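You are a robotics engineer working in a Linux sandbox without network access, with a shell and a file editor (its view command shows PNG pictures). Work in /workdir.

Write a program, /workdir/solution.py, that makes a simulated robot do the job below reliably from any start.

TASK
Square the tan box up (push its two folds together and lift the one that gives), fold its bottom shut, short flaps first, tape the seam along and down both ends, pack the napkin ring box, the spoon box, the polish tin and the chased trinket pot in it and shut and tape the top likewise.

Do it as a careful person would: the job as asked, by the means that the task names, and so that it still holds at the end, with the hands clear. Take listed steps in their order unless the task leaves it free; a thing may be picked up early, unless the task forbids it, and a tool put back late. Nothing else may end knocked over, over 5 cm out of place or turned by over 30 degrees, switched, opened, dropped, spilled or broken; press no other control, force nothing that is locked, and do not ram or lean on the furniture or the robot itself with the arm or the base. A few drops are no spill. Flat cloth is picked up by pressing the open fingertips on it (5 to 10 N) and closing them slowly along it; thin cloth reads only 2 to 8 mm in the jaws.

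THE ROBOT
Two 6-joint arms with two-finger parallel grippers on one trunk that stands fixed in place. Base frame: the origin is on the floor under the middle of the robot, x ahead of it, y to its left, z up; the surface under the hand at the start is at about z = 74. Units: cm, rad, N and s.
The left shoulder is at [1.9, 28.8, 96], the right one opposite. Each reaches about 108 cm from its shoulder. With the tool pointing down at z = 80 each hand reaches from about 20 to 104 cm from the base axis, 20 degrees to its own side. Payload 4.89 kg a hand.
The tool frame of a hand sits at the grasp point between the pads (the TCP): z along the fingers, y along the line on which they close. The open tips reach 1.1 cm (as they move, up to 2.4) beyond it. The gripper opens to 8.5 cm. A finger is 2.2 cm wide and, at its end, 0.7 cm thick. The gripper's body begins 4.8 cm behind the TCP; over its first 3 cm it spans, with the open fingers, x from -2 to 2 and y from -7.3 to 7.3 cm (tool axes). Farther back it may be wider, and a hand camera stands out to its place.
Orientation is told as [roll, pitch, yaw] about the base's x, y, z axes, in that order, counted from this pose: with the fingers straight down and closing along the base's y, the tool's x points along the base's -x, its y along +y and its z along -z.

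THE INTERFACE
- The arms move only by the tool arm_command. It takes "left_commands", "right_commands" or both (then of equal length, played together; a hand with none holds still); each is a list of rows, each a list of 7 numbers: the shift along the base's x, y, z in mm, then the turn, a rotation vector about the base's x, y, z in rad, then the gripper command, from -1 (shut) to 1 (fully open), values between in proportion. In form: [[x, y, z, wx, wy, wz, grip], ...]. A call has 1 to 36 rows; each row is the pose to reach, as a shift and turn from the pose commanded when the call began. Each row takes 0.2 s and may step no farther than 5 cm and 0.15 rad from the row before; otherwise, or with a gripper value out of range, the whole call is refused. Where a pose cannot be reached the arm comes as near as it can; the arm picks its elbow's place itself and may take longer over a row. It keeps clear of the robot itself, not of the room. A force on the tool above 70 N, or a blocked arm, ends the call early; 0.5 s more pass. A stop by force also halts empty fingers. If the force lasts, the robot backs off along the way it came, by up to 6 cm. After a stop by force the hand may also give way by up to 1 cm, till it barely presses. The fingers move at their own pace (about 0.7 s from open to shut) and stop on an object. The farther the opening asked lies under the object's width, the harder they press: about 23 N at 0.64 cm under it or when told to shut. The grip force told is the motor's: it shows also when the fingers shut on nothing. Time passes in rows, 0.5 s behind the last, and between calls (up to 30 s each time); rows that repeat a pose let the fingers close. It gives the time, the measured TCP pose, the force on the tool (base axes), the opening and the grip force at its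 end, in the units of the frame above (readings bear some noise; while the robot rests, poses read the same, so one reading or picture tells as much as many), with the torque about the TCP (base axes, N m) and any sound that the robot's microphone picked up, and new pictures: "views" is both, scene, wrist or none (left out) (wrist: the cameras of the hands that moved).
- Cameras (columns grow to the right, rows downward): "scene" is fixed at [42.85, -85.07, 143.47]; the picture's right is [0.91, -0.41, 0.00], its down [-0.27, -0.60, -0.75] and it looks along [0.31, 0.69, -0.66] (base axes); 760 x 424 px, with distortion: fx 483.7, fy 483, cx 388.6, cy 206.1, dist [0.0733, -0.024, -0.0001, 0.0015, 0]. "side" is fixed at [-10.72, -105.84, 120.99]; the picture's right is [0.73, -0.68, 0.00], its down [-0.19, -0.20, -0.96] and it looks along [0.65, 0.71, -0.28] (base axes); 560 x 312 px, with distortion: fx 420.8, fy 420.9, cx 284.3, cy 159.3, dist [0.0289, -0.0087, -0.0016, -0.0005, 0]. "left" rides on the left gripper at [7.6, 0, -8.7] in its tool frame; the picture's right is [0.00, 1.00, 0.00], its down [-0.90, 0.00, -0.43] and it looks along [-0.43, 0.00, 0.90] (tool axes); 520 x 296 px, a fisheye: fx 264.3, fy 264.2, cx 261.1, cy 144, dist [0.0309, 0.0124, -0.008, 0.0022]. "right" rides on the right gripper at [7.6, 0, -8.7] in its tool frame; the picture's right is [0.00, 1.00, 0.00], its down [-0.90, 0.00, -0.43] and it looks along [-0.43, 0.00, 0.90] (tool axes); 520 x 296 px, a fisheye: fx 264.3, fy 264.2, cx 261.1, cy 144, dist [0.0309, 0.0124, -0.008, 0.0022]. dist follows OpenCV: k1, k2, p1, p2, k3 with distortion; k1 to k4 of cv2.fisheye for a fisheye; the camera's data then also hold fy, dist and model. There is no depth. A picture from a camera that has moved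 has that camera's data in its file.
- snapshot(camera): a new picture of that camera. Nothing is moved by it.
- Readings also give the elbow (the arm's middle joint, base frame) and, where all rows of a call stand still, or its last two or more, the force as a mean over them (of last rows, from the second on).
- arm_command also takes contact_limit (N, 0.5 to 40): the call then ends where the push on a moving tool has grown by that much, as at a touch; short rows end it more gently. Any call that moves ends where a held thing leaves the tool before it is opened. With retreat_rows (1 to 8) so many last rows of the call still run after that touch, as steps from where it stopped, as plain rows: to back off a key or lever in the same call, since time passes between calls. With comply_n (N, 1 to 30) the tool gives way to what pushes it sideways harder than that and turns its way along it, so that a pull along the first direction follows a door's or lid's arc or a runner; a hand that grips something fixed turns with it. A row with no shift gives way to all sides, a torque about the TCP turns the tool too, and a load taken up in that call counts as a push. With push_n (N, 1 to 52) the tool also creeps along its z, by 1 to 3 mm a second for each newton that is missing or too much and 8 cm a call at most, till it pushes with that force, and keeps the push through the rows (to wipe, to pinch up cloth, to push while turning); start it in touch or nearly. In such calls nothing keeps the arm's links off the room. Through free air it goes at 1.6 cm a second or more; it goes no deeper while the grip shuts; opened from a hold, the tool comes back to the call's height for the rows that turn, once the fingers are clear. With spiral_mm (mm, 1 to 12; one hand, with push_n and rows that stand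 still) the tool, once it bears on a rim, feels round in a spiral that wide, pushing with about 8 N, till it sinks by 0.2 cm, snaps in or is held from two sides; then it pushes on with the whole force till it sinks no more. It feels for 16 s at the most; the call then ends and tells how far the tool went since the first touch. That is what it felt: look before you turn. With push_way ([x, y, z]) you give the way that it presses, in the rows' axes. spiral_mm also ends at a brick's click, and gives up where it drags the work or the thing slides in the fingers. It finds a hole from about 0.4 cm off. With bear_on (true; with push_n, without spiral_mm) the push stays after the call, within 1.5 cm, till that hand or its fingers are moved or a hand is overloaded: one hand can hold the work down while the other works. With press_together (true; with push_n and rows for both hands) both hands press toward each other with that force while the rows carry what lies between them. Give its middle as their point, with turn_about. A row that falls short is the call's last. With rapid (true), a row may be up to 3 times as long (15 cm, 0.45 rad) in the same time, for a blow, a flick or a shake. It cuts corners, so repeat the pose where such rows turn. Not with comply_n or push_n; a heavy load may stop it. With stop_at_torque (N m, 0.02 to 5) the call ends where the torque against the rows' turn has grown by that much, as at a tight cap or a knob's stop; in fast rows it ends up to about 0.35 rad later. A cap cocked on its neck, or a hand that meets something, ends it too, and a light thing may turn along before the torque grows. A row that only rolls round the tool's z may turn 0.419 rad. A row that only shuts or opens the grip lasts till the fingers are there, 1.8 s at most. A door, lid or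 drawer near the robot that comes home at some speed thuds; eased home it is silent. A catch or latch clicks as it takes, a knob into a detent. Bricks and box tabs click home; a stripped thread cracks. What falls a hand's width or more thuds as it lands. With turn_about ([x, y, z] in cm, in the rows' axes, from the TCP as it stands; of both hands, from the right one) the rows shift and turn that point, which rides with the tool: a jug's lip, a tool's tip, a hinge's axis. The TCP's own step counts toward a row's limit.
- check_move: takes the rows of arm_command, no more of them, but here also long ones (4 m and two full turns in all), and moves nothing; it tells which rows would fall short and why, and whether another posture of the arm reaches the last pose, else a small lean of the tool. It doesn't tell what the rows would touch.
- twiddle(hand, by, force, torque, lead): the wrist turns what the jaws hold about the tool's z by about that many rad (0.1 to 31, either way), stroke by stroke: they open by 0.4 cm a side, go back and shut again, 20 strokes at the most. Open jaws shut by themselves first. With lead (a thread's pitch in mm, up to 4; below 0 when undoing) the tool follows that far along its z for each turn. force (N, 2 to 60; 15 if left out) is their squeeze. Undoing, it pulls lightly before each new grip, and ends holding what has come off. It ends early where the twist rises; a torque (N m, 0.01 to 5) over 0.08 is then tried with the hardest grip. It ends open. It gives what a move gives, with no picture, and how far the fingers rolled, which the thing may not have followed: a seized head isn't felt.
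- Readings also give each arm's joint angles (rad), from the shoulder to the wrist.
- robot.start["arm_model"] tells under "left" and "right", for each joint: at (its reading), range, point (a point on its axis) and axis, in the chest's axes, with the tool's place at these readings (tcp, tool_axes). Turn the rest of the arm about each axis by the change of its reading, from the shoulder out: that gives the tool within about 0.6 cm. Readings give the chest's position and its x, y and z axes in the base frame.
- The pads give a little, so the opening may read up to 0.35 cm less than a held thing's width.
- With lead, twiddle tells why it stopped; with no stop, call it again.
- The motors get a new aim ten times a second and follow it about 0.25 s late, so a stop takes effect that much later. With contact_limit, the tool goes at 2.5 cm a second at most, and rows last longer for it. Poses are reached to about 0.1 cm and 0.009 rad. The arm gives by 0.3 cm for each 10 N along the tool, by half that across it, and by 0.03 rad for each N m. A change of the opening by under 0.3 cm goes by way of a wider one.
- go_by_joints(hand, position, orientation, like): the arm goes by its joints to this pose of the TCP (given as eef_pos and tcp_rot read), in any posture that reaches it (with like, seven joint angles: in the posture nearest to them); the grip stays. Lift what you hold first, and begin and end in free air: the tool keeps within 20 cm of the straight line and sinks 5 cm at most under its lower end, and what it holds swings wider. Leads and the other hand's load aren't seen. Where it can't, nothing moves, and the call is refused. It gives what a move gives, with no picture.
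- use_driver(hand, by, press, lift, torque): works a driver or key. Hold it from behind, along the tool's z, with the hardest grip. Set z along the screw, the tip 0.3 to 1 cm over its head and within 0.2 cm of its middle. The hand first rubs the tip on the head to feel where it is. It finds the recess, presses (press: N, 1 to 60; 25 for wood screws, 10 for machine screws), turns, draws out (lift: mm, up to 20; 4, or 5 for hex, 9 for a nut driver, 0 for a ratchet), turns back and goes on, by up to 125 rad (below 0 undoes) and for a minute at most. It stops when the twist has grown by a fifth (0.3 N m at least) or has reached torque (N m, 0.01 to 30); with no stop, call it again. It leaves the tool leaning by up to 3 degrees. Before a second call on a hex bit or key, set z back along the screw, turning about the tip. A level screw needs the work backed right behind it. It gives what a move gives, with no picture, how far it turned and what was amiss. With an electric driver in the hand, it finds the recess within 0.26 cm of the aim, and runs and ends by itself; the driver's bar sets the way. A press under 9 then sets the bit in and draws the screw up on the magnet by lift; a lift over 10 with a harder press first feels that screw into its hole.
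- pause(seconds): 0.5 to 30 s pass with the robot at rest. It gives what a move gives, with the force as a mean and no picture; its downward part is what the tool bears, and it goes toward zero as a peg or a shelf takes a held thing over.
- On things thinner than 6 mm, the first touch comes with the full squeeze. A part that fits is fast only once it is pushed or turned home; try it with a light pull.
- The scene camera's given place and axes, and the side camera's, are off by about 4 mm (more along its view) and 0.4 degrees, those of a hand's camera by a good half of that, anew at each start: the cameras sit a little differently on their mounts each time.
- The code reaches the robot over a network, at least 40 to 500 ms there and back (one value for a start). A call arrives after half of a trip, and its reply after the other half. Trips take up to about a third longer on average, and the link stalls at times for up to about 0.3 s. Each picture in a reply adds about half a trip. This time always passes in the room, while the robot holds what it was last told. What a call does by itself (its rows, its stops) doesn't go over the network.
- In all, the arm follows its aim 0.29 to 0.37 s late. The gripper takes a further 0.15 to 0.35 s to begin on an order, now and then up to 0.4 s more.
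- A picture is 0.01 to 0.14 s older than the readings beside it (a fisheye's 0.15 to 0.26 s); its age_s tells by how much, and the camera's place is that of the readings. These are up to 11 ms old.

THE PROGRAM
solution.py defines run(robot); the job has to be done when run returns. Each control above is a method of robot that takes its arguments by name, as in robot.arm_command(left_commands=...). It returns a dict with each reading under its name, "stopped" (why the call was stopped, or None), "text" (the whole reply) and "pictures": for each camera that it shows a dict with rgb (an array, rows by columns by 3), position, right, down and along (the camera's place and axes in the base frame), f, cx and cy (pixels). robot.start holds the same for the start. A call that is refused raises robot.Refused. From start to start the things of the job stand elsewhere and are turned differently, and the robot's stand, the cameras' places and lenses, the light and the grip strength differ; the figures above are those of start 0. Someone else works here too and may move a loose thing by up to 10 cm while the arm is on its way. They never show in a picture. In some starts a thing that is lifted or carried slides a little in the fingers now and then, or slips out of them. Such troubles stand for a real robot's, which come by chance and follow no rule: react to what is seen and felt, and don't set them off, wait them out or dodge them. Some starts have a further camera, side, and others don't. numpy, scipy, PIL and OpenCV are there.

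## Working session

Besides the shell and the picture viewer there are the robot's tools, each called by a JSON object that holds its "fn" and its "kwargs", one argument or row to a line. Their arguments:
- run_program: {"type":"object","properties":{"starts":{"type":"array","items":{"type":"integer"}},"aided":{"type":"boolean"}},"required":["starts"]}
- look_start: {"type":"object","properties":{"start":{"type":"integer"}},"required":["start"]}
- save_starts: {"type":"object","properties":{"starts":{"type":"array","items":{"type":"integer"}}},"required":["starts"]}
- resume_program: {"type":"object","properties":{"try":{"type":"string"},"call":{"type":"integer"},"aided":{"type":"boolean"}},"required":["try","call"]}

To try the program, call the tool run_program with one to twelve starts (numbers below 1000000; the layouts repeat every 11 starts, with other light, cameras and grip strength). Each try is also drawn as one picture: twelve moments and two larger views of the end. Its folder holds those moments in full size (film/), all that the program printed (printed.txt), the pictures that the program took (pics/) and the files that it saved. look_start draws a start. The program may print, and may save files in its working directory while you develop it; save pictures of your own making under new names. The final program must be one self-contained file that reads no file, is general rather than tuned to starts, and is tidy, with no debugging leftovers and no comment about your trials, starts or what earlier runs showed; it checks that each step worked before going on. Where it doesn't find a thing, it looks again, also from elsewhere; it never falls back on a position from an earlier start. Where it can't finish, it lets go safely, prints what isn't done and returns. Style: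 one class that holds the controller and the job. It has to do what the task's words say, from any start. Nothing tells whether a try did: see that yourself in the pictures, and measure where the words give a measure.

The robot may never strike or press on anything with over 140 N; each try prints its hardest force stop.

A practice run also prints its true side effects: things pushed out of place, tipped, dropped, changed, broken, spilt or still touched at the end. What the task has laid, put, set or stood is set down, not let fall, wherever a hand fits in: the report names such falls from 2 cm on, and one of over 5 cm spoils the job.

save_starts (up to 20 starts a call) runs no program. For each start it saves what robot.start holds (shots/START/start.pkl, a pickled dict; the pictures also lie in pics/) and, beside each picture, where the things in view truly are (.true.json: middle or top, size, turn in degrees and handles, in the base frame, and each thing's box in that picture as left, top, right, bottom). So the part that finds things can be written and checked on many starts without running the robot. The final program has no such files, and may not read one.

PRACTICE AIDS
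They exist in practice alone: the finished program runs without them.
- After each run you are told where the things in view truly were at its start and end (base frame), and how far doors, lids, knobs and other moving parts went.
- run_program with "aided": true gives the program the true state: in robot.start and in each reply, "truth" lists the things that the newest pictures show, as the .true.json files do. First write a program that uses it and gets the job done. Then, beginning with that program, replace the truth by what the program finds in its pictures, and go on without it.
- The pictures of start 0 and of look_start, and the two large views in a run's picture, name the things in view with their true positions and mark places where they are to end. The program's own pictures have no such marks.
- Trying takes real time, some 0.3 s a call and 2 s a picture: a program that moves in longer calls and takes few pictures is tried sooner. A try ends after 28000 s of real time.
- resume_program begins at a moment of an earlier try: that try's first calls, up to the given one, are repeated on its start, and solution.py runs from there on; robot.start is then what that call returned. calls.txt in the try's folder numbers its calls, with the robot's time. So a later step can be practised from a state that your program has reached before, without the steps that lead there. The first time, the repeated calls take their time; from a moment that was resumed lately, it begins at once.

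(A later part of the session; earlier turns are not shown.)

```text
truly, at the start (base frame, cm): napkin ring box middle [77.7, 18.2, 76.2], turned -89.0 degrees; tan box inside top [77.9, -2.5, 81.8], turned -107.0 degrees; spoon box middle [65.4, 17.3, 75.3], turned 19.0 degrees; polish tin middle [65.0, 3.7, 75.5], turned -10.0 degrees; chased trinket pot middle [71.6, 30.6, 75.9], turned 97.0 degrees; tan box right bottom flap middle [68.6, -19.0, 74.4], turned to -0.0 degrees (shut 90.0, open 0.0); tan box back bottom flap middle [69.3, -15.5, 75.1], turned to 0.0 degrees (shut 90.0, open 0.0); tan box right wall middle [77.2, -21.7, 74.4], turned to 2.0 degrees (shut 90.0, open 0.0); tan box back wall middle [78.3, -18.3, 75.1], turned to 178.0 degrees (shut 90.0, open 0.0); tan box right top flap middle [85.8, -24.3, 74.4], turned to -0.0 degrees (shut 90.0, open 0.0); tan box front bottom flap middle [73.7, -1.2, 74.2], turned to 0.0 degrees (shut 90.0, open 0.0); tan box left bottom flap middle [75.1, 2.0, 74.8], turned to 0.0 degrees (shut 90.0, open 0.0); tan box back top flap middle [87.2, -21.0, 75.1], turned to 0.0 degrees (shut 90.0, open 0.0)
truly, at the end (base frame, cm): tan box middle [78.3, -4.2, 79.7], turned -38.0 degrees; napkin ring box middle [71.2, -13.1, 76.9], turned 142.0 degrees; tan box inside top [73.6, -10.3, 74.8], turned -38.0 degrees; spoon box middle [77.5, -9.5, 76.0], turned -43.0 degrees; polish tin middle [69.0, -4.4, 76.2], turned 135.0 degrees; chased trinket pot middle [77.5, -17.7, 76.6], turned 63.0 degrees; tan box left top flap middle [67.7, -5.7, 84.9], turned to 90.0 degrees (shut 90.0, open 0.0); tan box right top flap middle [79.4, -14.7, 84.9], turned to 90.0 degrees (shut 90.0, open 0.0); tan box left wall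 middle [64.7, -3.4, 79.7], turned to 90.6 degrees (shut 90.0, open 0.0); tan box back top flap middle [71.1, -13.2, 85.3], turned to 90.2 degrees (shut 90.0, open 0.0); tan box front top flap middle [76.0, -7.2, 85.3], turned to 90.3 degrees (shut 90.0, open 0.0); tan box right wall middle [82.3, -17.1, 79.7], turned to 90.6 degrees (shut 90.0, open 0.0); tan box back wall middle [68.7, -16.2, 79.7], turned to 89.4 degrees (shut 90.0, open 0.0); tan box left bottom flap middle [67.7, -5.7, 74.5], turned to 89.7 degrees (shut 90.0, open 0.0); blue tape gun middle [81.6, -51.7, 76.9], turned 14.0 degrees; tan box right bottom flap middle [79.4, -14.7, 74.5], turned to 89.7 degrees (shut 90.0, open 0.0)
truly, parts that move: tan box right bottom flap turns from 90 (shut) to 0 (open) degrees: -0 at the start, -0 to 160.2 on the way, 89.7 at the end; tan box back bottom flap turns from 90 (shut) to 0 (open) degrees: 0 at the start, 0 to 90.4 on the way, 90.1 at the end; tan box right wall turns from 90 (shut) to 0 (open) degrees: 2 at the start, 2 to 135 on the way, 90.6 at the end; tan box back wall turns from 90 (shut) to 0 (open) degrees: 178 at the start, 45 to 178 on the way, 89.4 at the end; tan box right top flap turns from 90 (shut) to 0 (open) degrees: -0 at the start, -0 to 145.7 on the way, 90 at the end; tan box front bottom flap turns from 90 (shut) to 0 (open) degrees: 0 at the start, -0.1 to 90.5 on the way, 90 at the end; tan box left bottom flap turns from 90 (shut) to 0 (open) degrees: 0 at the start, 0 to 149.3 on the way, 89.7 at the end; tan box back top flap turns from 90 (shut) to 0 (open) degrees: 0 at the start, 0 to 90.3 on the way, 90.2 at the end
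The box is packed, and taped at the bottom and the top.

start 38: the program ran to its end; ended at 1057 s after 397 calls; force stops 0; side effects: none; picture: runs/051_start38/film.png
truly, at the start (base frame, cm): tan box middle [73.5, -18.4, 74.2], turned -36.0 degrees; napkin ring box middle [94.5, 5.4, 76.2], turned 108.0 degrees; tan box inside top [70.6, -22.4, 81.8], turned -36.0 degrees; spoon box middle [79.8, 11.0, 75.3], turned -86.0 degrees; polish tin middle [61.4, -1.9, 75.5], turned 3.0 degrees; chased trinket pot middle [71.0, 13.1, 75.9], turned 80.0 degrees; tan box left bottom flap middle [65.4, -23.6, 74.8], turned to 0.0 degrees (shut 90.0, open 0.0); tan box front bottom flap middle [68.0, -26.0, 74.2], turned to 0.0 degrees (shut 90.0, open 0.0); tan box back bottom flap middle [80.1, -34.8, 75.1], turned to 0.0 degrees (shut 90.0, open 0.0); tan box left wall middle [70.7, -16.3, 74.8], turned to 2.0 degrees (shut 90.0, open 0.0); tan box right bottom flap middle [83.2, -36.5, 74.4], turned to -0.0 degrees (shut 90.0, open 0.0); tan box back wall middle [85.7, -27.2, 75.1], turned to 178.0 degrees (shut 90.0, open 0.0); tan box left top flap middle [76.0, -9.0, 74.8], turned to 0.0 degrees (shut 90.0, open 0.0); tan box front top flap middle [79.1, -10.8, 74.2], turned to 0.0 degrees (shut 90.0, open 0.0); blue tape gun middle [86.5, -51.8, 76.9], turned 19.0 degrees; tan box back top flap middle [91.2, -19.6, 75.1], turned to 0.0 degrees (shut 90.0, open 0.0)
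truly, at the end (base frame, cm): tan box middle [77.9, -5.0, 79.7], turned -38.0 degrees; napkin ring box middle [70.1, -14.0, 76.9], turned 142.0 degrees; tan box inside top [73.2, -11.0, 74.8], turned -38.0 degrees; spoon box middle [77.1, -10.3, 76.0], turned -40.0 degrees; polish tin middle [68.6, -4.6, 76.2], turned 166.0 degrees; chased trinket pot middle [77.5, -18.4, 76.6], turned 60.0 degrees; tan box left top flap middle [67.4, -6.5, 84.9], turned to 90.0 degrees (shut 90.0, open 0.0); tan box right top flap middle [79.0, -15.6, 84.9], turned to 90.0 degrees (shut 90.0, open 0.0); tan box left wall middle [64.4, -4.1, 79.7], turned to 89.9 degrees (shut 90.0, open 0.0); tan box back top flap middle [70.8, -14.1, 85.3], turned to 90.2 degrees (shut 90.0, open 0.0); tan box front top flap middle [75.6, -8.0, 85.3], turned to 90.3 degrees (shut 90.0, open 0.0); tan box right wall middle [82.0, -18.0, 79.7], turned to 89.9 degrees (shut 90.0, open 0.0); tan box back wall middle [68.4, -17.1, 79.7], turned to 90.1 degrees (shut 90.0, open 0.0); tan box left bottom flap middle [67.4, -6.5, 74.5], turned to 89.7 degrees (shut 90.0, open 0.0); blue tape gun middle [86.0, -51.8, 76.9], turned 19.0 degrees; tan box right bottom flap middle [79.0, -15.6, 74.5], turned to 89.7 degrees (shut 90.0, open 0.0)
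truly, parts that move: tan box left bottom flap turns from 90 (shut) to 0 (open) degrees: 0 at the start, 0 to 160.2 on the way, 89.7 at the end; tan box front bottom flap turns from 90 (shut) to 0 (open) degrees: 0 at the start, -0.1 to 90.5 on the way, 90 at the end; tan box back bottom flap turns from 90 (shut) to 0 (open) degrees: 0 at the start, 0 to 90.5 on the way, 90 at the end; tan box left wall turns from 90 (shut) to 0 (open) degrees: 2 at the start, 2 to 135 on the way, 89.9 at the end; tan box right bottom flap turns from 90 (shut) to 0 (open) degrees: -0 at the start, -0 to 143.5 on the way, 89.7 at the end; tan box back wall turns from 90 (shut) to 0 (open) degrees: 178 at the start, 45 to 178 on the way, 90.1 at the end; tan box left top flap turns from 90 (shut) to 0 (open) degrees: 0 at the start, 0 to 142.5 on the way, 90 at the end; tan box front top flap turns from 90 (shut) to 0 (open) degrees: 0 at the start, 0 to 90.3 on the way, 90.3 at the end
Trying again, because the polish tin slipped out of the fingers.
The box is packed, and taped at the bottom and the top.

start 39: the program ran to its end; ended at 957 s after 351 calls; force stops 0; side effects: none; picture: runs/051_start39/film.png
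truly, at the start (base frame, cm): tan box middle [79.0, -7.2, 74.2], turned -78.0 degrees; napkin ring box middle [100.4, 13.7, 76.2], turned 139.0 degrees; tan box inside top [74.2, -8.2, 81.8], turned -78.0 degrees; spoon box middle [81.7, 13.2, 75.3], turned -80.0 degrees; polish tin middle [71.9, 16.9, 75.5], turned 34.0 degrees; chased trinket pot middle [63.8, 26.3, 75.9], turned 91.0 degrees; tan box back bottom flap middle [72.9, -23.8, 75.1], turned to 0.0 degrees (shut 90.0, open 0.0); tan box right bottom flap middle [74.0, -27.2, 74.4], turned to -0.0 degrees (shut 90.0, open 0.0); tan box front bottom flap middle [69.8, -9.1, 74.2], turned to 0.0 degrees (shut 90.0, open 0.0); tan box left bottom flap middle [69.5, -5.6, 74.8], turned to 0.0 degrees (shut 90.0, open 0.0); tan box back wall middle [82.1, -21.9, 75.1], turned to 178.0 degrees (shut 90.0, open 0.0); tan box left wall middle [78.3, -3.8, 74.8], turned to 2.0 degrees (shut 90.0, open 0.0); blue tape gun middle [81.8, -40.9, 76.9], turned 17.0 degrees; tan box back top flap middle [91.3, -19.9, 75.1], turned to 0.0 degrees (shut 90.0, open 0.0); tan box right top flap middle [91.6, -23.4, 74.4], turned to -0.0 degrees (shut 90.0, open 0.0); tan box front top flap middle [88.2, -5.3, 74.2], turned to 0.0 degrees (shut 90.0, open 0.0)
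truly, at the end (base frame, cm): tan box middle [77.7, -1.0, 79.7], turned -37.0 degrees; napkin ring box middle [70.9, -9.3, 76.9], turned 143.0 degrees; tan box inside top [73.1, -7.1, 74.8], turned -37.0 degrees; spoon box middle [77.2, -5.8, 76.0], turned -41.0 degrees; polish tin middle [68.6, -0.8, 76.2], turned 177.0 degrees; chased trinket pot middle [77.6, -14.0, 76.6], turned 53.0 degrees; tan box left top flap middle [67.0, -2.7, 84.9], turned to 90.0 degrees (shut 90.0, open 0.0); tan box right top flap middle [78.9, -11.4, 84.9], turned to 90.0 degrees (shut 90.0, open 0.0); tan box left wall middle [64.0, -0.3, 79.7], turned to 91.1 degrees (shut 90.0, open 0.0); tan box back top flap middle [70.5, -10.0, 85.3], turned to 90.2 degrees (shut 90.0, open 0.0); tan box front top flap middle [75.4, -4.1, 85.3], turned to 90.3 degrees (shut 90.0, open 0.0); tan box right wall middle [81.9, -13.8, 79.7], turned to 91.1 degrees (shut 90.0, open 0.0); blue tape gun middle [81.8, -41.3, 76.9], turned 16.0 degrees; tan box back wall middle [68.2, -13.1, 79.7], turned to 88.9 degrees (shut 90.0, open 0.0); tan box left bottom flap middle [67.0, -2.7, 74.5], turned to 89.7 degrees (shut 90.0, open 0.0); tan box right bottom flap middle [78.9, -11.4, 74.5], turned to 89.7 degrees (shut 90.0, open 0.0)
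truly, parts that move: tan box back bottom flap turns from 90 (shut) to 0 (open) degrees: 0 at the start, 0 to 90.4 on the way, 90 at the end; tan box right bottom flap turns from 90 (shut) to 0 (open) degrees: -0 at the start, -0 to 156.8 on the way, 89.7 at the end; tan box front bottom flap turns from 90 (shut) to 0 (open) degrees: 0 at the start, -0.1 to 90.5 on the way, 90 at the end; tan box left bottom flap turns from 90 (shut) to 0 (open) degrees: 0 at the start, 0 to 147.3 on the way, 89.7 at the end; tan box back wall turns from 90 (shut) to 0 (open) degrees: 178 at the start, 45 to 178 on the way, 88.9 at the end; tan box left wall turns from 90 (shut) to 0 (open) degrees: 2 at the start, 2 to 135 on the way, 91.1 at the end; tan box back top flap turns from 90 (shut) to 0 (open) degrees: 0 at the start, 0 to 90.3 on the way, 90.2 at the end; tan box right top flap turns from 90 (shut) to 0 (open) degrees: -0 at the start, -0 to 146.5 on the way, 90 at the end
The box is packed, and taped at the bottom and the top.

start 40: the program ran to its end; ended at 812 s after 319 calls; force stops 0; side effects: none; picture: runs/051_start40/film.png
truly, at the start (base frame, cm): tan box middle [76.5, -2.5, 74.2], turned -90.0 degrees; napkin ring box middle [79.1, 32.4, 76.2], turned 133.0 degrees; tan box inside top [71.5, -2.5, 81.8], turned -90.0 degrees; spoon box middle [65.6, 31.2, 75.3], turned 130.0 degrees; polish tin middle [75.6, 16.8, 75.5], turned 123.0 degrees; chased trinket pot middle [95.1, 10.9, 75.9], turned -151.0 degrees; tan box back bottom flap middle [67.1, -17.5, 75.1], turned to 0.0 degrees (shut 90.0, open 0.0); tan box right bottom flap middle [67.5, -21.0, 74.4], turned to -0.0 degrees (shut 90.0, open 0.0); tan box front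 bottom flap middle [67.1, -2.5, 74.2], turned to 0.0 degrees (shut 90.0, open 0.0); tan box left bottom flap middle [67.5, 1.0, 74.8], turned to 0.0 degrees (shut 90.0, open 0.0); tan box back wall middle [76.5, -17.5, 75.1], turned to 178.0 degrees (shut 90.0, open 0.0); tan box right wall middle [76.5, -21.0, 74.4], turned to 2.0 degrees (shut 90.0, open 0.0); tan box left wall middle [76.5, 1.0, 74.8], turned to 2.0 degrees (shut 90.0, open 0.0); tan box back top flap middle [85.9, -17.5, 75.1], turned to 0.0 degrees (shut 90.0, open 0.0); tan box right top flap middle [85.5, -21.0, 74.4], turned to -0.0 degrees (shut 90.0, open 0.0); tan box front top flap middle [85.9, -2.5, 74.2], turned to 0.0 degrees (shut 90.0, open 0.0)
truly, at the end (base frame, cm): tan box middle [77.6, -3.5, 79.7], turned -38.0 degrees; napkin ring box middle [69.8, -12.5, 76.9], turned -38.0 degrees; tan box inside top [73.0, -9.6, 74.8], turned -38.0 degrees; spoon box middle [76.9, -8.9, 76.0], turned 141.0 degrees; polish tin middle [68.5, -3.5, 76.2], turned -80.0 degrees; chased trinket pot middle [77.6, -16.6, 76.6], turned -172.0 degrees; tan box left top flap middle [67.2, -5.1, 84.9], turned to 90.2 degrees (shut 90.0, open 0.0); tan box right top flap middle [78.8, -14.1, 84.9], turned to 90.2 degrees (shut 90.0, open 0.0); tan box left wall middle [64.1, -2.8, 79.7], turned to 89.3 degrees (shut 90.0, open 0.0); tan box front top flap middle [75.3, -6.5, 85.3], turned to 90.3 degrees (shut 90.0, open 0.0); tan box back top flap middle [70.7, -12.7, 85.3], turned to 90.2 degrees (shut 90.0, open 0.0); tan box right wall middle [81.9, -16.4, 79.7], turned to 89.3 degrees (shut 90.0, open 0.0); blue tape gun middle [78.9, -44.1, 76.9], turned 9.0 degrees; tan box back wall middle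 [68.4, -15.7, 79.7], turned to 90.7 degrees (shut 90.0, open 0.0); tan box left bottom flap middle [67.2, -5.1, 74.5], turned to 89.7 degrees (shut 90.0, open 0.0); tan box right bottom flap middle [78.8, -14.1, 74.5], turned to 89.7 degrees (shut 90.0, open 0.0)
truly, parts that move: tan box back bottom flap turns from 90 (shut) to 0 (open) degrees: 0 at the start, 0 to 90.4 on the way, 90 at the end; tan box right bottom flap turns from 90 (shut) to 0 (open) degrees: -0 at the start, -0 to 151.4 on the way, 89.7 at the end; tan box front bottom flap turns from 90 (shut) to 0 (open) degrees: 0 at the start, -0.1 to 90.4 on the way, 90 at the end; tan box left bottom flap turns from 90 (shut) to 0 (open) degrees: 0 at the start, 0 to 146.5 on the way, 89.7 at the end; tan box back wall turns from 90 (shut) to 0 (open) degrees: 178 at the start, 45 to 178 on the way, 90.7 at the end; tan box right wall turns from 90 (shut) to 0 (open) degrees: 2 at the start, 2 to 135 on the way, 89.3 at the end; tan box left wall turns from 90 (shut) to 0 (open) degrees: 2 at the start, 2 to 135 on the way, 89.3 at the end; tan box back top flap turns from 90 (shut) to 0 (open) degrees: 0 at the start, 0 to 90.3 on the way, 90.2 at the end
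The box is packed, and taped at the bottom and the top.

start 41: the program ran to its end; ended at 993 s after 376 calls; force stops 0; side effects: none; picture: runs/051_start41/film.png
truly, at the start (base frame, cm): tan box middle [75.8, -21.1, 74.2], turned -94.0 degrees; napkin ring box middle [102.1, -3.0, 76.2], turned -158.0 degrees; tan box inside top [70.9, -20.7, 81.8], turned -94.0 degrees; spoon box middle [88.2, 7.2, 75.3], turned 161.0 degrees; polish tin middle [71.3, 4.8, 75.5], turned -92.0 degrees; chased trinket pot middle [85.9, -3.5, 75.9], turned 14.0 degrees; tan box back bottom flap middle [65.3, -35.3, 75.1], turned to 0.0 degrees (shut 90.0, open 0.0); tan box back wall middle [74.7, -36.0, 75.1], turned to 178.0 degrees (shut 90.0, open 0.0); tan box front bottom flap middle [66.4, -20.4, 74.2], turned to 0.0 degrees (shut 90.0, open 0.0); tan box back top flap middle [84.0, -36.7, 75.1], turned to 0.0 degrees (shut 90.0, open 0.0); tan box left bottom flap middle [67.1, -16.9, 74.8], turned to 0.0 degrees (shut 90.0, open 0.0); tan box left wall middle [76.1, -17.6, 74.8], turned to 2.0 degrees (shut 90.0, open 0.0)
truly, at the end (base frame, cm): tan box middle [79.0, -4.6, 79.7], turned -39.0 degrees; napkin ring box middle [71.7, -12.6, 76.9], turned 142.0 degrees; tan box inside top [74.2, -10.6, 74.8], turned -39.0 degrees; spoon box middle [77.7, -9.1, 76.0], turned -41.0 degrees; polish tin middle [69.9, -4.1, 76.2], turned 64.0 degrees; chased trinket pot middle [78.6, -17.8, 76.6], turned -29.0 degrees; tan box left top flap middle [68.5, -6.1, 84.9], turned to 90.0 degrees (shut 90.0, open 0.0); tan box right top flap middle [80.0, -15.2, 84.9], turned to 90.0 degrees (shut 90.0, open 0.0); tan box left wall middle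 [65.5, -3.7, 79.7], turned to 89.8 degrees (shut 90.0, open 0.0); tan box front top flap middle [76.6, -7.6, 85.3], turned to 90.3 degrees (shut 90.0, open 0.0); tan box back top flap middle [71.8, -13.7, 85.3], turned to 90.2 degrees (shut 90.0, open 0.0); tan box right wall middle [83.0, -17.6, 79.7], turned to 89.8 degrees (shut 90.0, open 0.0); tan box back wall middle [69.4, -16.7, 79.7], turned to 90.2 degrees (shut 90.0, open 0.0); tan box left bottom flap middle [68.5, -6.1, 74.5], turned to 89.7 degrees (shut 90.0, open 0.0); leaflet middle [107.4, -34.2, 87.3], turned -88.0 degrees; tan box front bottom flap middle [76.6, -7.6, 74.2], turned to 90.0 degrees (shut 90.0, open 0.0)
truly, parts that move: tan box back bottom flap turns from 90 (shut) to 0 (open) degrees: 0 at the start, 0 to 90.5 on the way, 90 at the end; tan box back wall turns from 90 (shut) to 0 (open) degrees: 178 at the start, 45 to 178 on the way, 90.2 at the end; tan box front bottom flap turns from 90 (shut) to 0 (open) degrees: 0 at the start, -0.1 to 90.4 on the way, 90 at the end; tan box back top flap turns from 90 (shut) to 0 (open) degrees: 0 at the start, 0 to 90.3 on the way, 90.2 at the end; tan box left bottom flap turns from 90 (shut) to 0 (open) degrees: 0 at the start, 0 to 147.3 on the way, 89.7 at the end; tan box left wall turns from 90 (shut) to 0 (open) degrees: 2 at the start, 2 to 135 on the way, 89.8 at the end; tan box left top flap turns from 90 (shut) to 0 (open) degrees: 0 at the start, 0 to 147.2 on the way, 90 at the end; tan box front top flap turns from 90 (shut) to 0 (open) degrees: 0 at the start, -0.7 to 90.3 on the way, 90.3 at the end
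The box is packed, and taped at the bottom and the top.

start 42: the program ran to its end; ended at 957 s after 344 calls; force stops 0; side effects: none; picture: runs/051_start42/film.png
truly, at the start (base frame, cm): tan box middle [81.5, -12.5, 74.2], turned -90.0 degrees; napkin ring box middle [92.8, 5.6, 76.2], turned -109.0 degrees; tan box inside top [76.5, -12.5, 81.8], turned -90.0 degrees; spoon box middle [73.9, 26.4, 75.3], turned 142.0 degrees; polish tin middle [85.1, 23.8, 75.5], turned 87.0 degrees; chased trinket pot middle [72.3, 2.1, 75.9], turned 171.0 degrees; tan box back bottom flap middle [72.1, -27.5, 75.1], turned to 0.0 degrees (shut 90.0, open 0.0); tan box right bottom flap middle [72.5, -31.0, 74.4], turned to -0.0 degrees (shut 90.0, open 0.0); tan box back wall middle [81.5, -27.5, 75.1], turned to 178.0 degrees (shut 90.0, open 0.0); tan box right wall middle [81.5, -31.0, 74.4], turned to 2.0 degrees (shut 90.0, open 0.0); tan box front bottom flap middle [72.1, -12.5, 74.2], turned to 0.0 degrees (shut 90.0, open 0.0); tan box left bottom flap middle [72.5, -9.0, 74.8], turned to 0.0 degrees (shut 90.0, open 0.0); tan box back top flap middle [90.9, -27.5, 75.1], turned to 0.0 degrees (shut 90.0, open 0.0); tan box left wall middle [81.5, -9.0, 74.8], turned to 2.0 degrees (shut 90.0, open 0.0); blue tape gun middle [83.9, -53.6, 76.9], turned 10.0 degrees; tan box front top flap middle [90.9, -12.5, 74.2], turned to 0.0 degrees (shut 90.0, open 0.0)
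truly, at the end (base frame, cm): tan box middle [78.8, -5.2, 79.7], turned -37.0 degrees; napkin ring box middle [71.4, -13.6, 76.9], turned 143.0 degrees; tan box inside top [74.2, -11.3, 74.8], turned -37.0 degrees; spoon box middle [77.2, -9.3, 76.0], turned 140.0 degrees; polish tin middle [69.4, -4.6, 76.2], turned -130.0 degrees; chased trinket pot middle [78.7, -18.4, 76.6], turned 152.0 degrees; tan box left top flap middle [68.0, -6.8, 84.9], turned to 90.0 degrees (shut 90.0, open 0.0); tan box right top flap middle [80.0, -15.5, 84.9], turned to 90.0 degrees (shut 90.0, open 0.0); tan box left wall middle [65.1, -4.4, 79.7], turned to 91.9 degrees (shut 90.0, open 0.0); tan box back top flap middle [71.5, -14.1, 85.3], turned to 90.1 degrees (shut 90.0, open 0.0); tan box front top flap middle [76.5, -8.2, 85.3], turned to 90.3 degrees (shut 90.0, open 0.0); tan box right wall middle [82.9, -17.9, 79.7], turned to 91.9 degrees (shut 90.0, open 0.0); tan box back wall middle [69.2, -17.1, 79.7], turned to 88.1 degrees (shut 90.0, open 0.0); tan box left bottom flap middle [68.0, -6.8, 74.5], turned to 89.7 degrees (shut 90.0, open 0.0); blue tape gun middle [83.5, -53.9, 76.9], turned 9.0 degrees; tan box right bottom flap middle [80.0, -15.5, 74.5], turned to 89.7 degrees (shut 90.0, open 0.0)
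truly, parts that move: tan box back bottom flap turns from 90 (shut) to 0 (open) degrees: 0 at the start, 0 to 90.4 on the way, 90 at the end; tan box right bottom flap turns from 90 (shut) to 0 (open) degrees: -0 at the start, -0 to 150.6 on the way, 89.7 at the end; tan box back wall turns from 90 (shut) to 0 (open) degrees: 178 at the start, 45 to 178 on the way, 88.1 at the end; tan box right wall turns from 90 (shut) to 0 (open) degrees: 2 at the start, 2 to 135 on the way, 91.9 at the end; tan box front bottom flap turns from 90 (shut) to 0 (open) degrees: 0 at the start, -0.1 to 90.4 on the way, 90 at the end; tan box left bottom flap turns from 90 (shut) to 0 (open) degrees: 0 at the start, 0 to 151.8 on the way, 89.7 at the end; tan box back top flap turns from 90 (shut) to 0 (open) degrees: 0 at the start, -1.3 to 90.3 on the way, 90.1 at the end; tan box left wall turns from 90 (shut) to 0 (open) degrees: 2 at the start, 2 to 135 on the way, 91.9 at the end
The box is packed, and taped at the bottom and the top.

start 43: the program ran to its end; ended at 850 s after 329 calls; force stops 0; side effects: none; picture: runs/051_start43/film.png
truly, at the start (base frame, cm): tan box middle [79.2, -6.0, 74.2], turned -75.0 degrees; napkin ring box middle [96.1, 35.7, 76.2], turned 145.0 degrees; tan box inside top [74.4, -7.3, 81.8], turned -75.0 degrees; spoon box middle [78.9, 12.0, 75.3], turned 179.0 degrees; polish tin middle [77.0, 41.2, 75.5], turned -23.0 degrees; chased trinket pot middle [87.7, 20.8, 75.9], turned 177.0 degrees; tan box front bottom flap middle [70.1, -8.4, 74.2], turned to 0.0 degrees (shut 90.0, open 0.0); tan box back bottom flap middle [74.1, -22.9, 75.1], turned to 0.0 degrees (shut 90.0, open 0.0); tan box left bottom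 flap middle [69.6, -4.9, 74.8], turned to 0.0 degrees (shut 90.0, open 0.0); tan box right bottom flap middle [75.4, -26.2, 74.4], turned to -0.0 degrees (shut 90.0, open 0.0); tan box back wall middle [83.1, -20.4, 75.1], turned to 178.0 degrees (shut 90.0, open 0.0); tan box left wall middle [78.2, -2.6, 74.8], turned to 2.0 degrees (shut 90.0, open 0.0); tan box right wall middle [84.1, -23.8, 74.4], turned to 2.0 degrees (shut 90.0, open 0.0)
truly, at the end (base frame, cm): tan box middle [78.9, -4.8, 79.7], turned -38.0 degrees; napkin ring box middle [71.4, -13.5, 76.9], turned 141.0 degrees; tan box inside top [74.2, -10.8, 74.8], turned -38.0 degrees; spoon box middle [77.1, -9.1, 76.0], turned 139.0 degrees; polish tin middle [69.0, -4.1, 76.2], turned 104.0 degrees; chased trinket pot middle [78.3, -17.9, 76.6], turned 136.0 degrees; tan box left top flap middle [68.4, -6.3, 84.9], turned to 90.0 degrees (shut 90.0, open 0.0); tan box right top flap middle [80.0, -15.4, 84.9], turned to 90.0 degrees (shut 90.0, open 0.0); tan box left wall middle [65.4, -3.9, 79.7], turned to 89.9 degrees (shut 90.0, open 0.0); tan box front top flap middle [76.6, -7.8, 85.3], turned to 90.3 degrees (shut 90.0, open 0.0); tan box back top flap middle [71.8, -13.9, 85.3], turned to 90.2 degrees (shut 90.0, open 0.0); tan box right wall middle [82.9, -17.8, 79.7], turned to 89.9 degrees (shut 90.0, open 0.0); blue tape gun middle [82.1, -47.4, 76.9], turned 24.0 degrees; tan box back wall middle [69.4, -16.9, 79.7], turned to 90.1 degrees (shut 90.0, open 0.0); tan box left bottom flap middle [68.4, -6.3, 74.5], turned to 89.7 degrees (shut 90.0, open 0.0); tan box right bottom flap middle [80.0, -15.4, 74.5], turned to 89.7 degrees (shut 90.0, open 0.0)
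truly, parts that move: tan box front bottom flap turns from 90 (shut) to 0 (open) degrees: 0 at the start, -0.1 to 90.4 on the way, 90 at the end; tan box back bottom flap turns from 90 (shut) to 0 (open) degrees: 0 at the start, 0 to 90.4 on the way, 90 at the end; tan box left bottom flap turns from 90 (shut) to 0 (open) degrees: 0 at the start, 0 to 147.9 on the way, 89.7 at the end; tan box right bottom flap turns from 90 (shut) to 0 (open) degrees: -0 at the start, -0 to 151.3 on the way, 89.7 at the end; tan box back wall turns from 90 (shut) to 0 (open) degrees: 178 at the start, 45 to 178 on the way, 90.1 at the end; tan box left wall turns from 90 (shut) to 0 (open) degrees: 2 at the start, 2 to 135 on the way, 89.9 at the end; tan box right wall turns from 90 (shut) to 0 (open) degrees: 2 at the start, 2 to 135 on the way, 89.9 at the end; tan box left top flap turns from 90 (shut) to 0 (open) degrees: 0 at the start, -0.7 to 147.2 on the way, 90 at the end
The box is packed, and taped at the bottom and the top.

start 44: the program ran to its end; ended at 936 s after 361 calls; force stops 0; side effects: none; picture: runs/051_start44/film.png
truly, at the start (base frame, cm): tan box middle [86.0, -28.5, 74.2], turned -118.0 degrees; napkin ring box middle [66.2, -5.4, 76.2], turned 68.0 degrees; tan box inside top [81.6, -26.2, 81.8], turned -118.0 degrees; spoon box middle [86.0, -3.7, 75.3], turned -119.0 degrees; polish tin middle [73.1, 17.5, 75.5], turned 70.0 degrees; chased trinket pot middle [85.9, 13.8, 75.9], turned -24.0 degrees; tan box right bottom flap middle [69.3, -40.6, 74.4], turned to -0.0 degrees (shut 90.0, open 0.0); tan box back bottom flap middle [70.7, -37.3, 75.1], turned to 0.0 degrees (shut 90.0, open 0.0); tan box right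 wall middle [77.3, -44.9, 74.4], turned to 2.0 degrees (shut 90.0, open 0.0); tan box back wall middle [78.9, -41.8, 75.1], turned to 178.0 degrees (shut 90.0, open 0.0); tan box front bottom flap middle [77.7, -24.1, 74.2], turned to 0.0 degrees (shut 90.0, open 0.0); tan box right top flap middle [85.2, -49.1, 74.4], turned to -0.0 degrees (shut 90.0, open 0.0); tan box back top flap middle [87.2, -46.2, 75.1], turned to 0.0 degrees (shut 90.0, open 0.0)
truly, at the end (base frame, cm): tan box middle [78.1, -4.4, 79.7], turned -39.0 degrees; napkin ring box middle [70.2, -13.3, 76.9], turned 141.0 degrees; tan box inside top [73.2, -10.3, 74.8], turned -39.0 degrees; spoon box middle [77.2, -9.4, 76.0], turned 138.0 degrees; polish tin middle [68.7, -4.0, 76.2], turned -134.0 degrees; chased trinket pot middle [77.2, -17.6, 76.6], turned -64.0 degrees; tan box left top flap middle [67.7, -5.8, 84.9], turned to 90.0 degrees (shut 90.0, open 0.0); tan box right top flap middle [79.0, -15.2, 84.9], turned to 90.0 degrees (shut 90.0, open 0.0); tan box left wall middle [64.7, -3.4, 79.7], turned to 88.5 degrees (shut 90.0, open 0.0); tan box front top flap middle [75.7, -7.4, 85.3], turned to 90.3 degrees (shut 90.0, open 0.0); tan box back top flap middle [71.1, -13.6, 85.3], turned to 90.1 degrees (shut 90.0, open 0.0); tan box right wall middle [82.1, -17.5, 79.7], turned to 88.5 degrees (shut 90.0, open 0.0); tan box back wall middle [68.7, -16.6, 79.7], turned to 91.5 degrees (shut 90.0, open 0.0); tan box left bottom flap middle [67.7, -5.8, 74.5], turned to 89.7 degrees (shut 90.0, open 0.0); tan box right bottom flap middle [79.0, -15.2, 74.5], turned to 89.7 degrees (shut 90.0, open 0.0); tan box front bottom flap middle [75.7, -7.4, 74.2], turned to 90.0 degrees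 (shut 90.0, open 0.0)
truly, parts that move: tan box right bottom flap turns from 90 (shut) to 0 (open) degrees: -0 at the start, -0 to 147.3 on the way, 89.7 at the end; tan box back bottom flap turns from 90 (shut) to 0 (open) degrees: 0 at the start, 0 to 90.4 on the way, 90 at the end; tan box right wall turns from 90 (shut) to 0 (open) degrees: 2 at the start, 2 to 135 on the way, 88.5 at the end; tan box back wall turns from 90 (shut) to 0 (open) degrees: 178 at the start, 45 to 178 on the way, 91.5 at the end; tan box front bottom flap turns from 90 (shut) to 0 (open) degrees: 0 at the start, -0.1 to 90.4 on the way, 90 at the end; tan box right top flap turns from 90 (shut) to 0 (open) degrees: -0 at the start, -0 to 146.1 on the way, 90 at the end; tan box back top flap turns from 90 (shut) to 0 (open) degrees: 0 at the start, -1.2 to 90.3 on the way, 90.1 at the end; tan box left bottom flap turns from 90 (shut) to 0 (open) degrees: 0 at the start, 0 to 153.1 on the way, 89.7 at the end
The box is packed, and taped at the bottom and the top.
```

```bash
cd /workdir; awk '/step 4 /,/step 8 /' runs/051_start34/log.txt | cut -c1-190; awk '/step 8 /,0' runs/051_start34/log.txt | cut -c1-190 | head -14
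```

```text
=== step 4 square the carton up (call 67) 23:08:24
68 [158] square_carton/travel l [57.5 -8.6 79.2] F[0 0 0] g0.0 r [ 74.4 -35.7  78.5] F[0 0 0] g6.0
69 [160] square_carton l [61.6 -8.9 78.1] F[0 0 0] g0.0
70 [162] square_carton/press l [61.7 -8.9 76.8] F[-1  2  9] g0.0
71 [164] square_carton/press/bear l [61.7 -8.9 76.8] F[-2  3 18] g0.0
72 [166] square_carton/press/bear l [61.7 -9.  76.8] F[-1  5 24] g0.0
75 [183] square_carton r [ 74.8 -10.7  85.4] F[ 0 -8  7] g6.1
76 [187] square_carton r [ 74.4 -26.3  88.2] F[0 0 0] g6.0
77 [190] square_carton l [57.6 -8.9 79. ] F[0 1 0] g0.0
78 [194] square_carton/find_box/travel l [ 61.9  10.9 117.7] F[-1  0  0] g8.5 r [ 61.9 -26.3 117.3] F[0 0 0] g8.5
   SEE tan box [74.68 -7.52 -1.19 89.6 ] c=0.94 
=== step 5 stand it bottom up (call 80) 23:09:29
81 [198] stand_bottom_up/tip_box/carry_box/travel l [74.  12.5 89.2] F[ 1 -1  0] g6.1 r [ 73.3 -27.5  89.8] F[0 1 0] g6.0
82 [200] stand_bottom_up/tip_box/carry_box l [73.9  7.6 82.5] F[ 0  0 -1] g6.1 r [ 73.6 -22.5  82.6] F[0 0 0] g6.0
83 [202] stand_bottom_up/tip_box/carry_box l [74.   5.7 82.4] F[ 0  8 -1] g6.1 r [ 73.6 -20.7  82.7] F[ 0 -8  0] g6.0
84 [210] stand_bottom_up/tip_box/carry_box l [73.8  6.3 89.5] F[ 0  6 -1] g6.1 r [ 74.1 -20.2  89.8] F[ 0 -6  0] g6.1
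85 [211] stand_bottom_up/tip_box/carry_box l [74.   6.2 88.2] F[0 6 2] g6.1 r [ 74.2 -20.2  88.3] F[ 0 -8 -1] g6.1
86 [213] stand_bottom_up/tip_box/carry_box l [74.   7.5 88. ] F[0 0 1] g6.0 r [ 74.1 -21.4  88.3] F[0 0 1] g6.0
87 [215] stand_bottom_up/tip_box/carry_box l [73.4 12.  93.3] F[0 0 0] g6.0 r [ 73.6 -25.9  93.4] F[ 0 -1  0] g6.0
88 [218] stand_bottom_up/find_box/travel l [ 60.4  11.4 117.8] F[0 0 0] g8.5 r [ 60.5 -25.4 117.4] F[0 0 0] g8.5
   SEE tan box [73.34 -7.18 -0.63  0.12  6.27  4.4   0.9  -0.37] c=0.93 
=== step 6 fold the short flaps of the bottom (call 90) 23:10:05
91 [222] fold_short_flaps/fold_flaps/travel l [ 73.5  10.9 103.7] F[ 0  0 -1] g0.0 r [ 73.3 -25.  104.3] F[-1  0  0] g0.0
92 [223] fold_short_flaps/fold_flaps l [73.6  9.6 99. ] F[1 0 0] g0.0 r [ 73.4 -23.8  99.5] F[0 0 0] g0.0
93 [229] fold_short_flaps/fold_flaps l [73.6  0.7 97.5] F[-1  1  4] g0.0 r [ 73.5 -14.9  97.9] F[-1 -3  2] g0.0
94 [231] fold_short_flaps/fold_flaps l [73.5 -0.2 95.3] F[ 1 -1  7] g0.0 r [ 73.5 -14.   95.8] F[0 1 4] g0.0
96 [241] fold_short_flaps/fold_flaps l [73.6  1.1 91.2] F[ 0 -3  2] g0.0 r [ 73.5 -15.2  91.7] F[0 3 1] g0.0
97 [245] fold_short_flaps/fold_flaps l [ 73.4   2.  105.1] F[0 0 0] g0.0 r [ 73.5 -16.4 105.6] F[0 1 1] g0.0
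98 [248] fold_short_flaps/find_box/travel l [ 60.9  10.6 117.1] F[-1  0  0] g8.5 r [ 60.9 -25.4 118. ] F[0 0 0] g8.5
   SEE tan box [73.4  -7.97 -0.77 -1.26 88.   88.    1.19 -1.14] c=0.93 
=== step 7 turn the box for taping the bottom (call 100) 23:10:52
101 [252] swivel_box/carry_box/travel l [73.6 12.8 95.4] F[0 0 0] g6.0 r [ 72.9 -27.9  94.8] F[0 0 0] g6.0
102 [253] swivel_box/carry_box l [73.5  7.4 88.5] F[0 0 0] g6.0 r [ 72.6 -23.   87.8] F[0 0 0] g6.0
103 [256] swivel_box/carry_box l [73.4  5.6 88.4] F[0 1 0] g6.0 r [ 72.7 -20.9  87.9] F[ 0 -1  0] g6.0
104 [258] swivel_box/carry_box l [73.4  8.5 88.3] F[1 0 0] g6.0 r [ 72.4 -23.8  87.9] F[0 0 0] g6.0
!!! TROUBLE the hands do not get hold of the box
105 [260] back_off l [73.5 10.5 91.8] F[0 0 0] g6.0
106 [261] back_off r [ 70.7 -25.9  91. ] F[ 2  0 -1] g6.0
107 [266] back_off/travel l [ 51.9  16.  119.1] F[-1  0  0] g8.5 r [ 52.  -41.8 119.3] F[0 0 1] g8.5
108 [270] take_stock/find_box/travel l [ 60.8  10.3 117.5] F[0 0 0] g8.5 r [ 60.8 -26.4 117.7] F[0 0 0] g8.5
   SEE tan box [73.41 -7.8  -0.19 -1.25 88.   88.    1.38 -1.13] c=0.93 
=== step 7 turn the box for taping the bottom (call 110) 23:11:21
111 [273] swivel_box/carry_box/travel l [73.4 12.2 95.7] F[0 1 0] g6.0 r [ 72.8 -27.7  94.9] F[0 1 1] g6.0
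112 [275] swivel_box/carry_box l [73.2  7.2 88.3] F[0 0 0] g6.0 r [ 72.9 -22.5  88.1] F[ 0 -1  0] g6.0
113 [278] swivel_box/carry_box l [73.3  5.5 88.3] F[0 8 0] g6.0 r [ 72.8 -20.9  88. ] F[ 0 -8  0] g6.0
114 [281] swivel_box/carry_box l [63.  -2.9 89. ] F[-9  7  0] g6.1 r [ 83.5 -19.7  88.9] F[ 9 -7  0] g6.1
115 [283] swivel_box/carry_box l [63.1 -3.  88.3] F[-7  6  1] g6.1 r [ 83.5 -19.7  88.1] F[ 7 -5 -1] g6.1
116 [284] swivel_box/carry_box l [62.  -2.2 88.3] F[0 0 0] g6.0 r [ 84.3 -20.2  88.1] F[ 0 -1  0] g6.0
117 [286] swivel_box/carry_box l [58.3  0.7 93.3] F[0 0 0] g6.0 r [ 88.  -23.   92.8] F[1 0 0] g6.0
118 [290] swivel_box/find_box/travel l [ 60.5   7.4 117.7] F[0 0 0] g8.5 r [ 60.6 -29.2 117.4] F[0 0 0] g8.5
   SEE tan box [ 73.54 -11.02  49.83   1.77  88.    88.     1.95  -0.66] c=0.94 
=== step 8 fold the long flaps of the bottom (call 120) 23:11:52
=== step 8 fold the long flaps of the bottom (call 120) 23:11:52
121 [294] fold_long_flaps/fold/fold_flaps/travel l [ 82.3   0.5 103.9] F[-1  0  0] g0.0 r [ 65.  -22.8 104.1] F[0 0 0] g0.0
122 [296] fold_long_flaps/fold/fold_flaps l [81.5 -0.3 99.2] F[-2  0  0] g0.0 r [ 65.6 -21.6  99.2] F[ 0  0 -1] g0.0
123 [300] fold_long_flaps/fold/fold_flaps l [78.  -4.5 99.7] F[2 3 0] g0.0 r [ 69.4 -17.1  99.8] F[-2 -4  1] g0.0 stopped in row 20 (left hand): the force on the tool changed by as much as w
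124 [303] fold_long_flaps/fold/fold_flaps l [ 80.6  -1.7 105.3] F[0 0 0] g0.0 r [ 66.5 -20.5 105.6] F[ 0 -1  0] g0.0
125 [305] fold_long_flaps/find_box/travel l [ 60.8   7.3 117.4] F[-1  1  0] g8.5 r [ 60.8 -29.1 117.8] F[0 0 0] g8.5
   SEE tan box [ 73.61 -10.96  51.37   1.21  88.    88.     8.36   6.99] c=0.95 
128 [310] fold_long_flaps/travel l [76.4 -7.4 96. ] F[0 0 0] g8.5
129 [312] fold_long_flaps l [76.4 -7.4 93.1] F[0 0 1] g8.5
130 [315] fold_long_flaps/fold/fold_flaps/travel r [ 65.1 -22.8 103.8] F[1 0 0] g0.0
131 [316] fold_long_flaps/fold/fold_flaps r [ 65.8 -22.1  99.1] F[0 0 0] g0.0
132 [322] fold_long_flaps/fold/fold_flaps r [ 71.4 -14.9  97.8] F[0 0 1] g0.0
133 [324] fold_long_flaps/fold/fold_flaps r [ 72.  -14.3  95.7] F[-1 -2  2] g0.0
134 [328] fold_long_flaps/fold/fold_flaps/travel l [ 81.9   1.  104. ] F[0 0 1] g0.0
```

```bash
cd /workdir && awk '/step 8 /,0' runs/051_start34/log.txt | cut -c1-170 | sed -n '15,36p'; for f in runs/051*/log.txt; do grep -A2 "carry_box/travel" $f | grep -v "^--" | awk 'NR%3==0' | grep -o "F\[[^]]*\]" | tr -d 'F[]' | awk '{printf "%d ", sqrt($1*$1+$2*$2)} END{print ""}'; done; python3 -c "
import cv2,numpy as np
r=lambda n:cv2.imread('runs/051_start34/'+n+'.png')[60:300,240:560]
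cv2.imwrite('/tmp/g.png',np.vstack([np.hstack([r('v119_left'),r('v126_left'),r('v142_left')]),np.hstack([r('v120_right'),r('v127_right'),r('v143_right')])]))"
```

```text
135 [330] fold_long_flaps/fold/fold_flaps l [81.5  0.1 99.6] F[2 2 4] g0.0
136 [336] fold_long_flaps/fold/fold_flaps l [75.6 -7.2 97.9] F[0 0 0] g0.0
137 [338] fold_long_flaps/fold/fold_flaps l [75.2 -7.8 95.8] F[0 2 1] g0.0
139 [348] fold_long_flaps/fold/fold_flaps l [75.1 -7.9 95.5] F[0 1 1] g0.0 r [ 71.9 -14.4  95.5] F[-1 -1  1] g0.0
140 [351] fold_long_flaps/fold/fold_flaps l [ 76.5  -6.1 105.6] F[-1  0  0] g0.0 r [ 70.5 -16.1 105.4] F[0 0 0] g0.0
141 [354] fold_long_flaps/find_box/travel l [ 60.8   7.  117.6] F[0 1 0] g8.5 r [ 60.7 -29.6 117.3] F[0 0 0] g8.5
   SEE tan box [77.33 -6.87 46.86  1.41 88.   88.   23.3  78.06] c=0.84 
!!! TROUBLE a long flap still stands up
144 [358] back_off/travel l [ 51.9  16.2 119.4] F[ 0  0 -1] g8.5 r [ 51.9 -41.8 119. ] F[ 0 -1 -1] g8.5
145 [361] take_stock/find_box/travel l [ 64.2  11.3 117.6] F[0 0 0] g8.5 r [ 64.4 -25.  117.8] F[0 1 0] g8.5
   SEE tan box [77.37 -6.77 47.06  1.59 88.   88.   22.62 78.06] c=0.82 
=== step 8 fold the long flaps of the bottom (call 147) 23:13:36
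148 [364] fold_long_flaps/fold/fold_flaps/travel l [ 87.    4.8 104. ] F[0 0 1] g0.0 r [ 68.1 -18.1 104. ] F[0 0 0] g0.0
149 [366] fold_long_flaps/fold/fold_flaps l [86.1  4.  99.3] F[0 0 0] g0.0 r [ 68.8 -17.2  99. ] F[0 1 1] g0.0
150 [371] fold_long_flaps/fold/fold_flaps l [ 81.8  -0.6 100.1] F[ 3  3 -1] g0.0 r [ 73.2 -12.5  99.8] F[-3 -4  2] g0.0 stopped in row 20 (right hand): the force on the t
151 [373] fold_long_flaps/fold/fold_flaps l [ 84.8   2.4 105.2] F[0 0 0] g0.0 r [ 70.1 -16.  105.5] F[0 0 0] g0.0
152 [376] fold_long_flaps/find_box/travel l [ 64.5  11.1 117.2] F[0 0 0] g8.5 r [ 64.7 -25.  117.6] F[0 0 0] g8.5
   SEE tan box [77.91 -6.01 46.94  2.37 88.   88.   23.18 78.06] c=0.82 
155 [381] fold_long_flaps/travel l [81.1 -2.5 96.5] F[-1  0  5] g8.6
156 [383] fold_long_flaps l [81.1 -2.4 94.1] F[-1 -4 14] g8.6
157 [385] fold_long_flaps/fold/fold_flaps/travel r [ 68.4 -17.2 104.2] F[ 0  0 -1] g0.0
158 [387] fold_long_flaps/fold/fold_flaps r [ 69.2 -16.4  99.2] F[ 0 -1  0] g0.0
8 8 1 1 8 8 
7 7 12 12 10 10 8 8 7 8 6 7 
7 7 8 8 9 9 9 10 8 8 4 5 
10 10 8 7 14 14 12 12 10 10 13 12 
10 10 11 11 12 12 11 11 10 10 5 5 
10 10 9 9 10 10 9 9 8 8 7 7 
10 10 13 14 10 10 11 11 10 10 12 13 
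12 12 8 8 10 10 11 11 10 11 3 3 
10 10 9 9 9 8 10 10 12 11 7 8 
8 9 9 8 11 11 9 9 7 7 8 9 
6 6 8 8 10 10 5 5 7 7 12 11 
```

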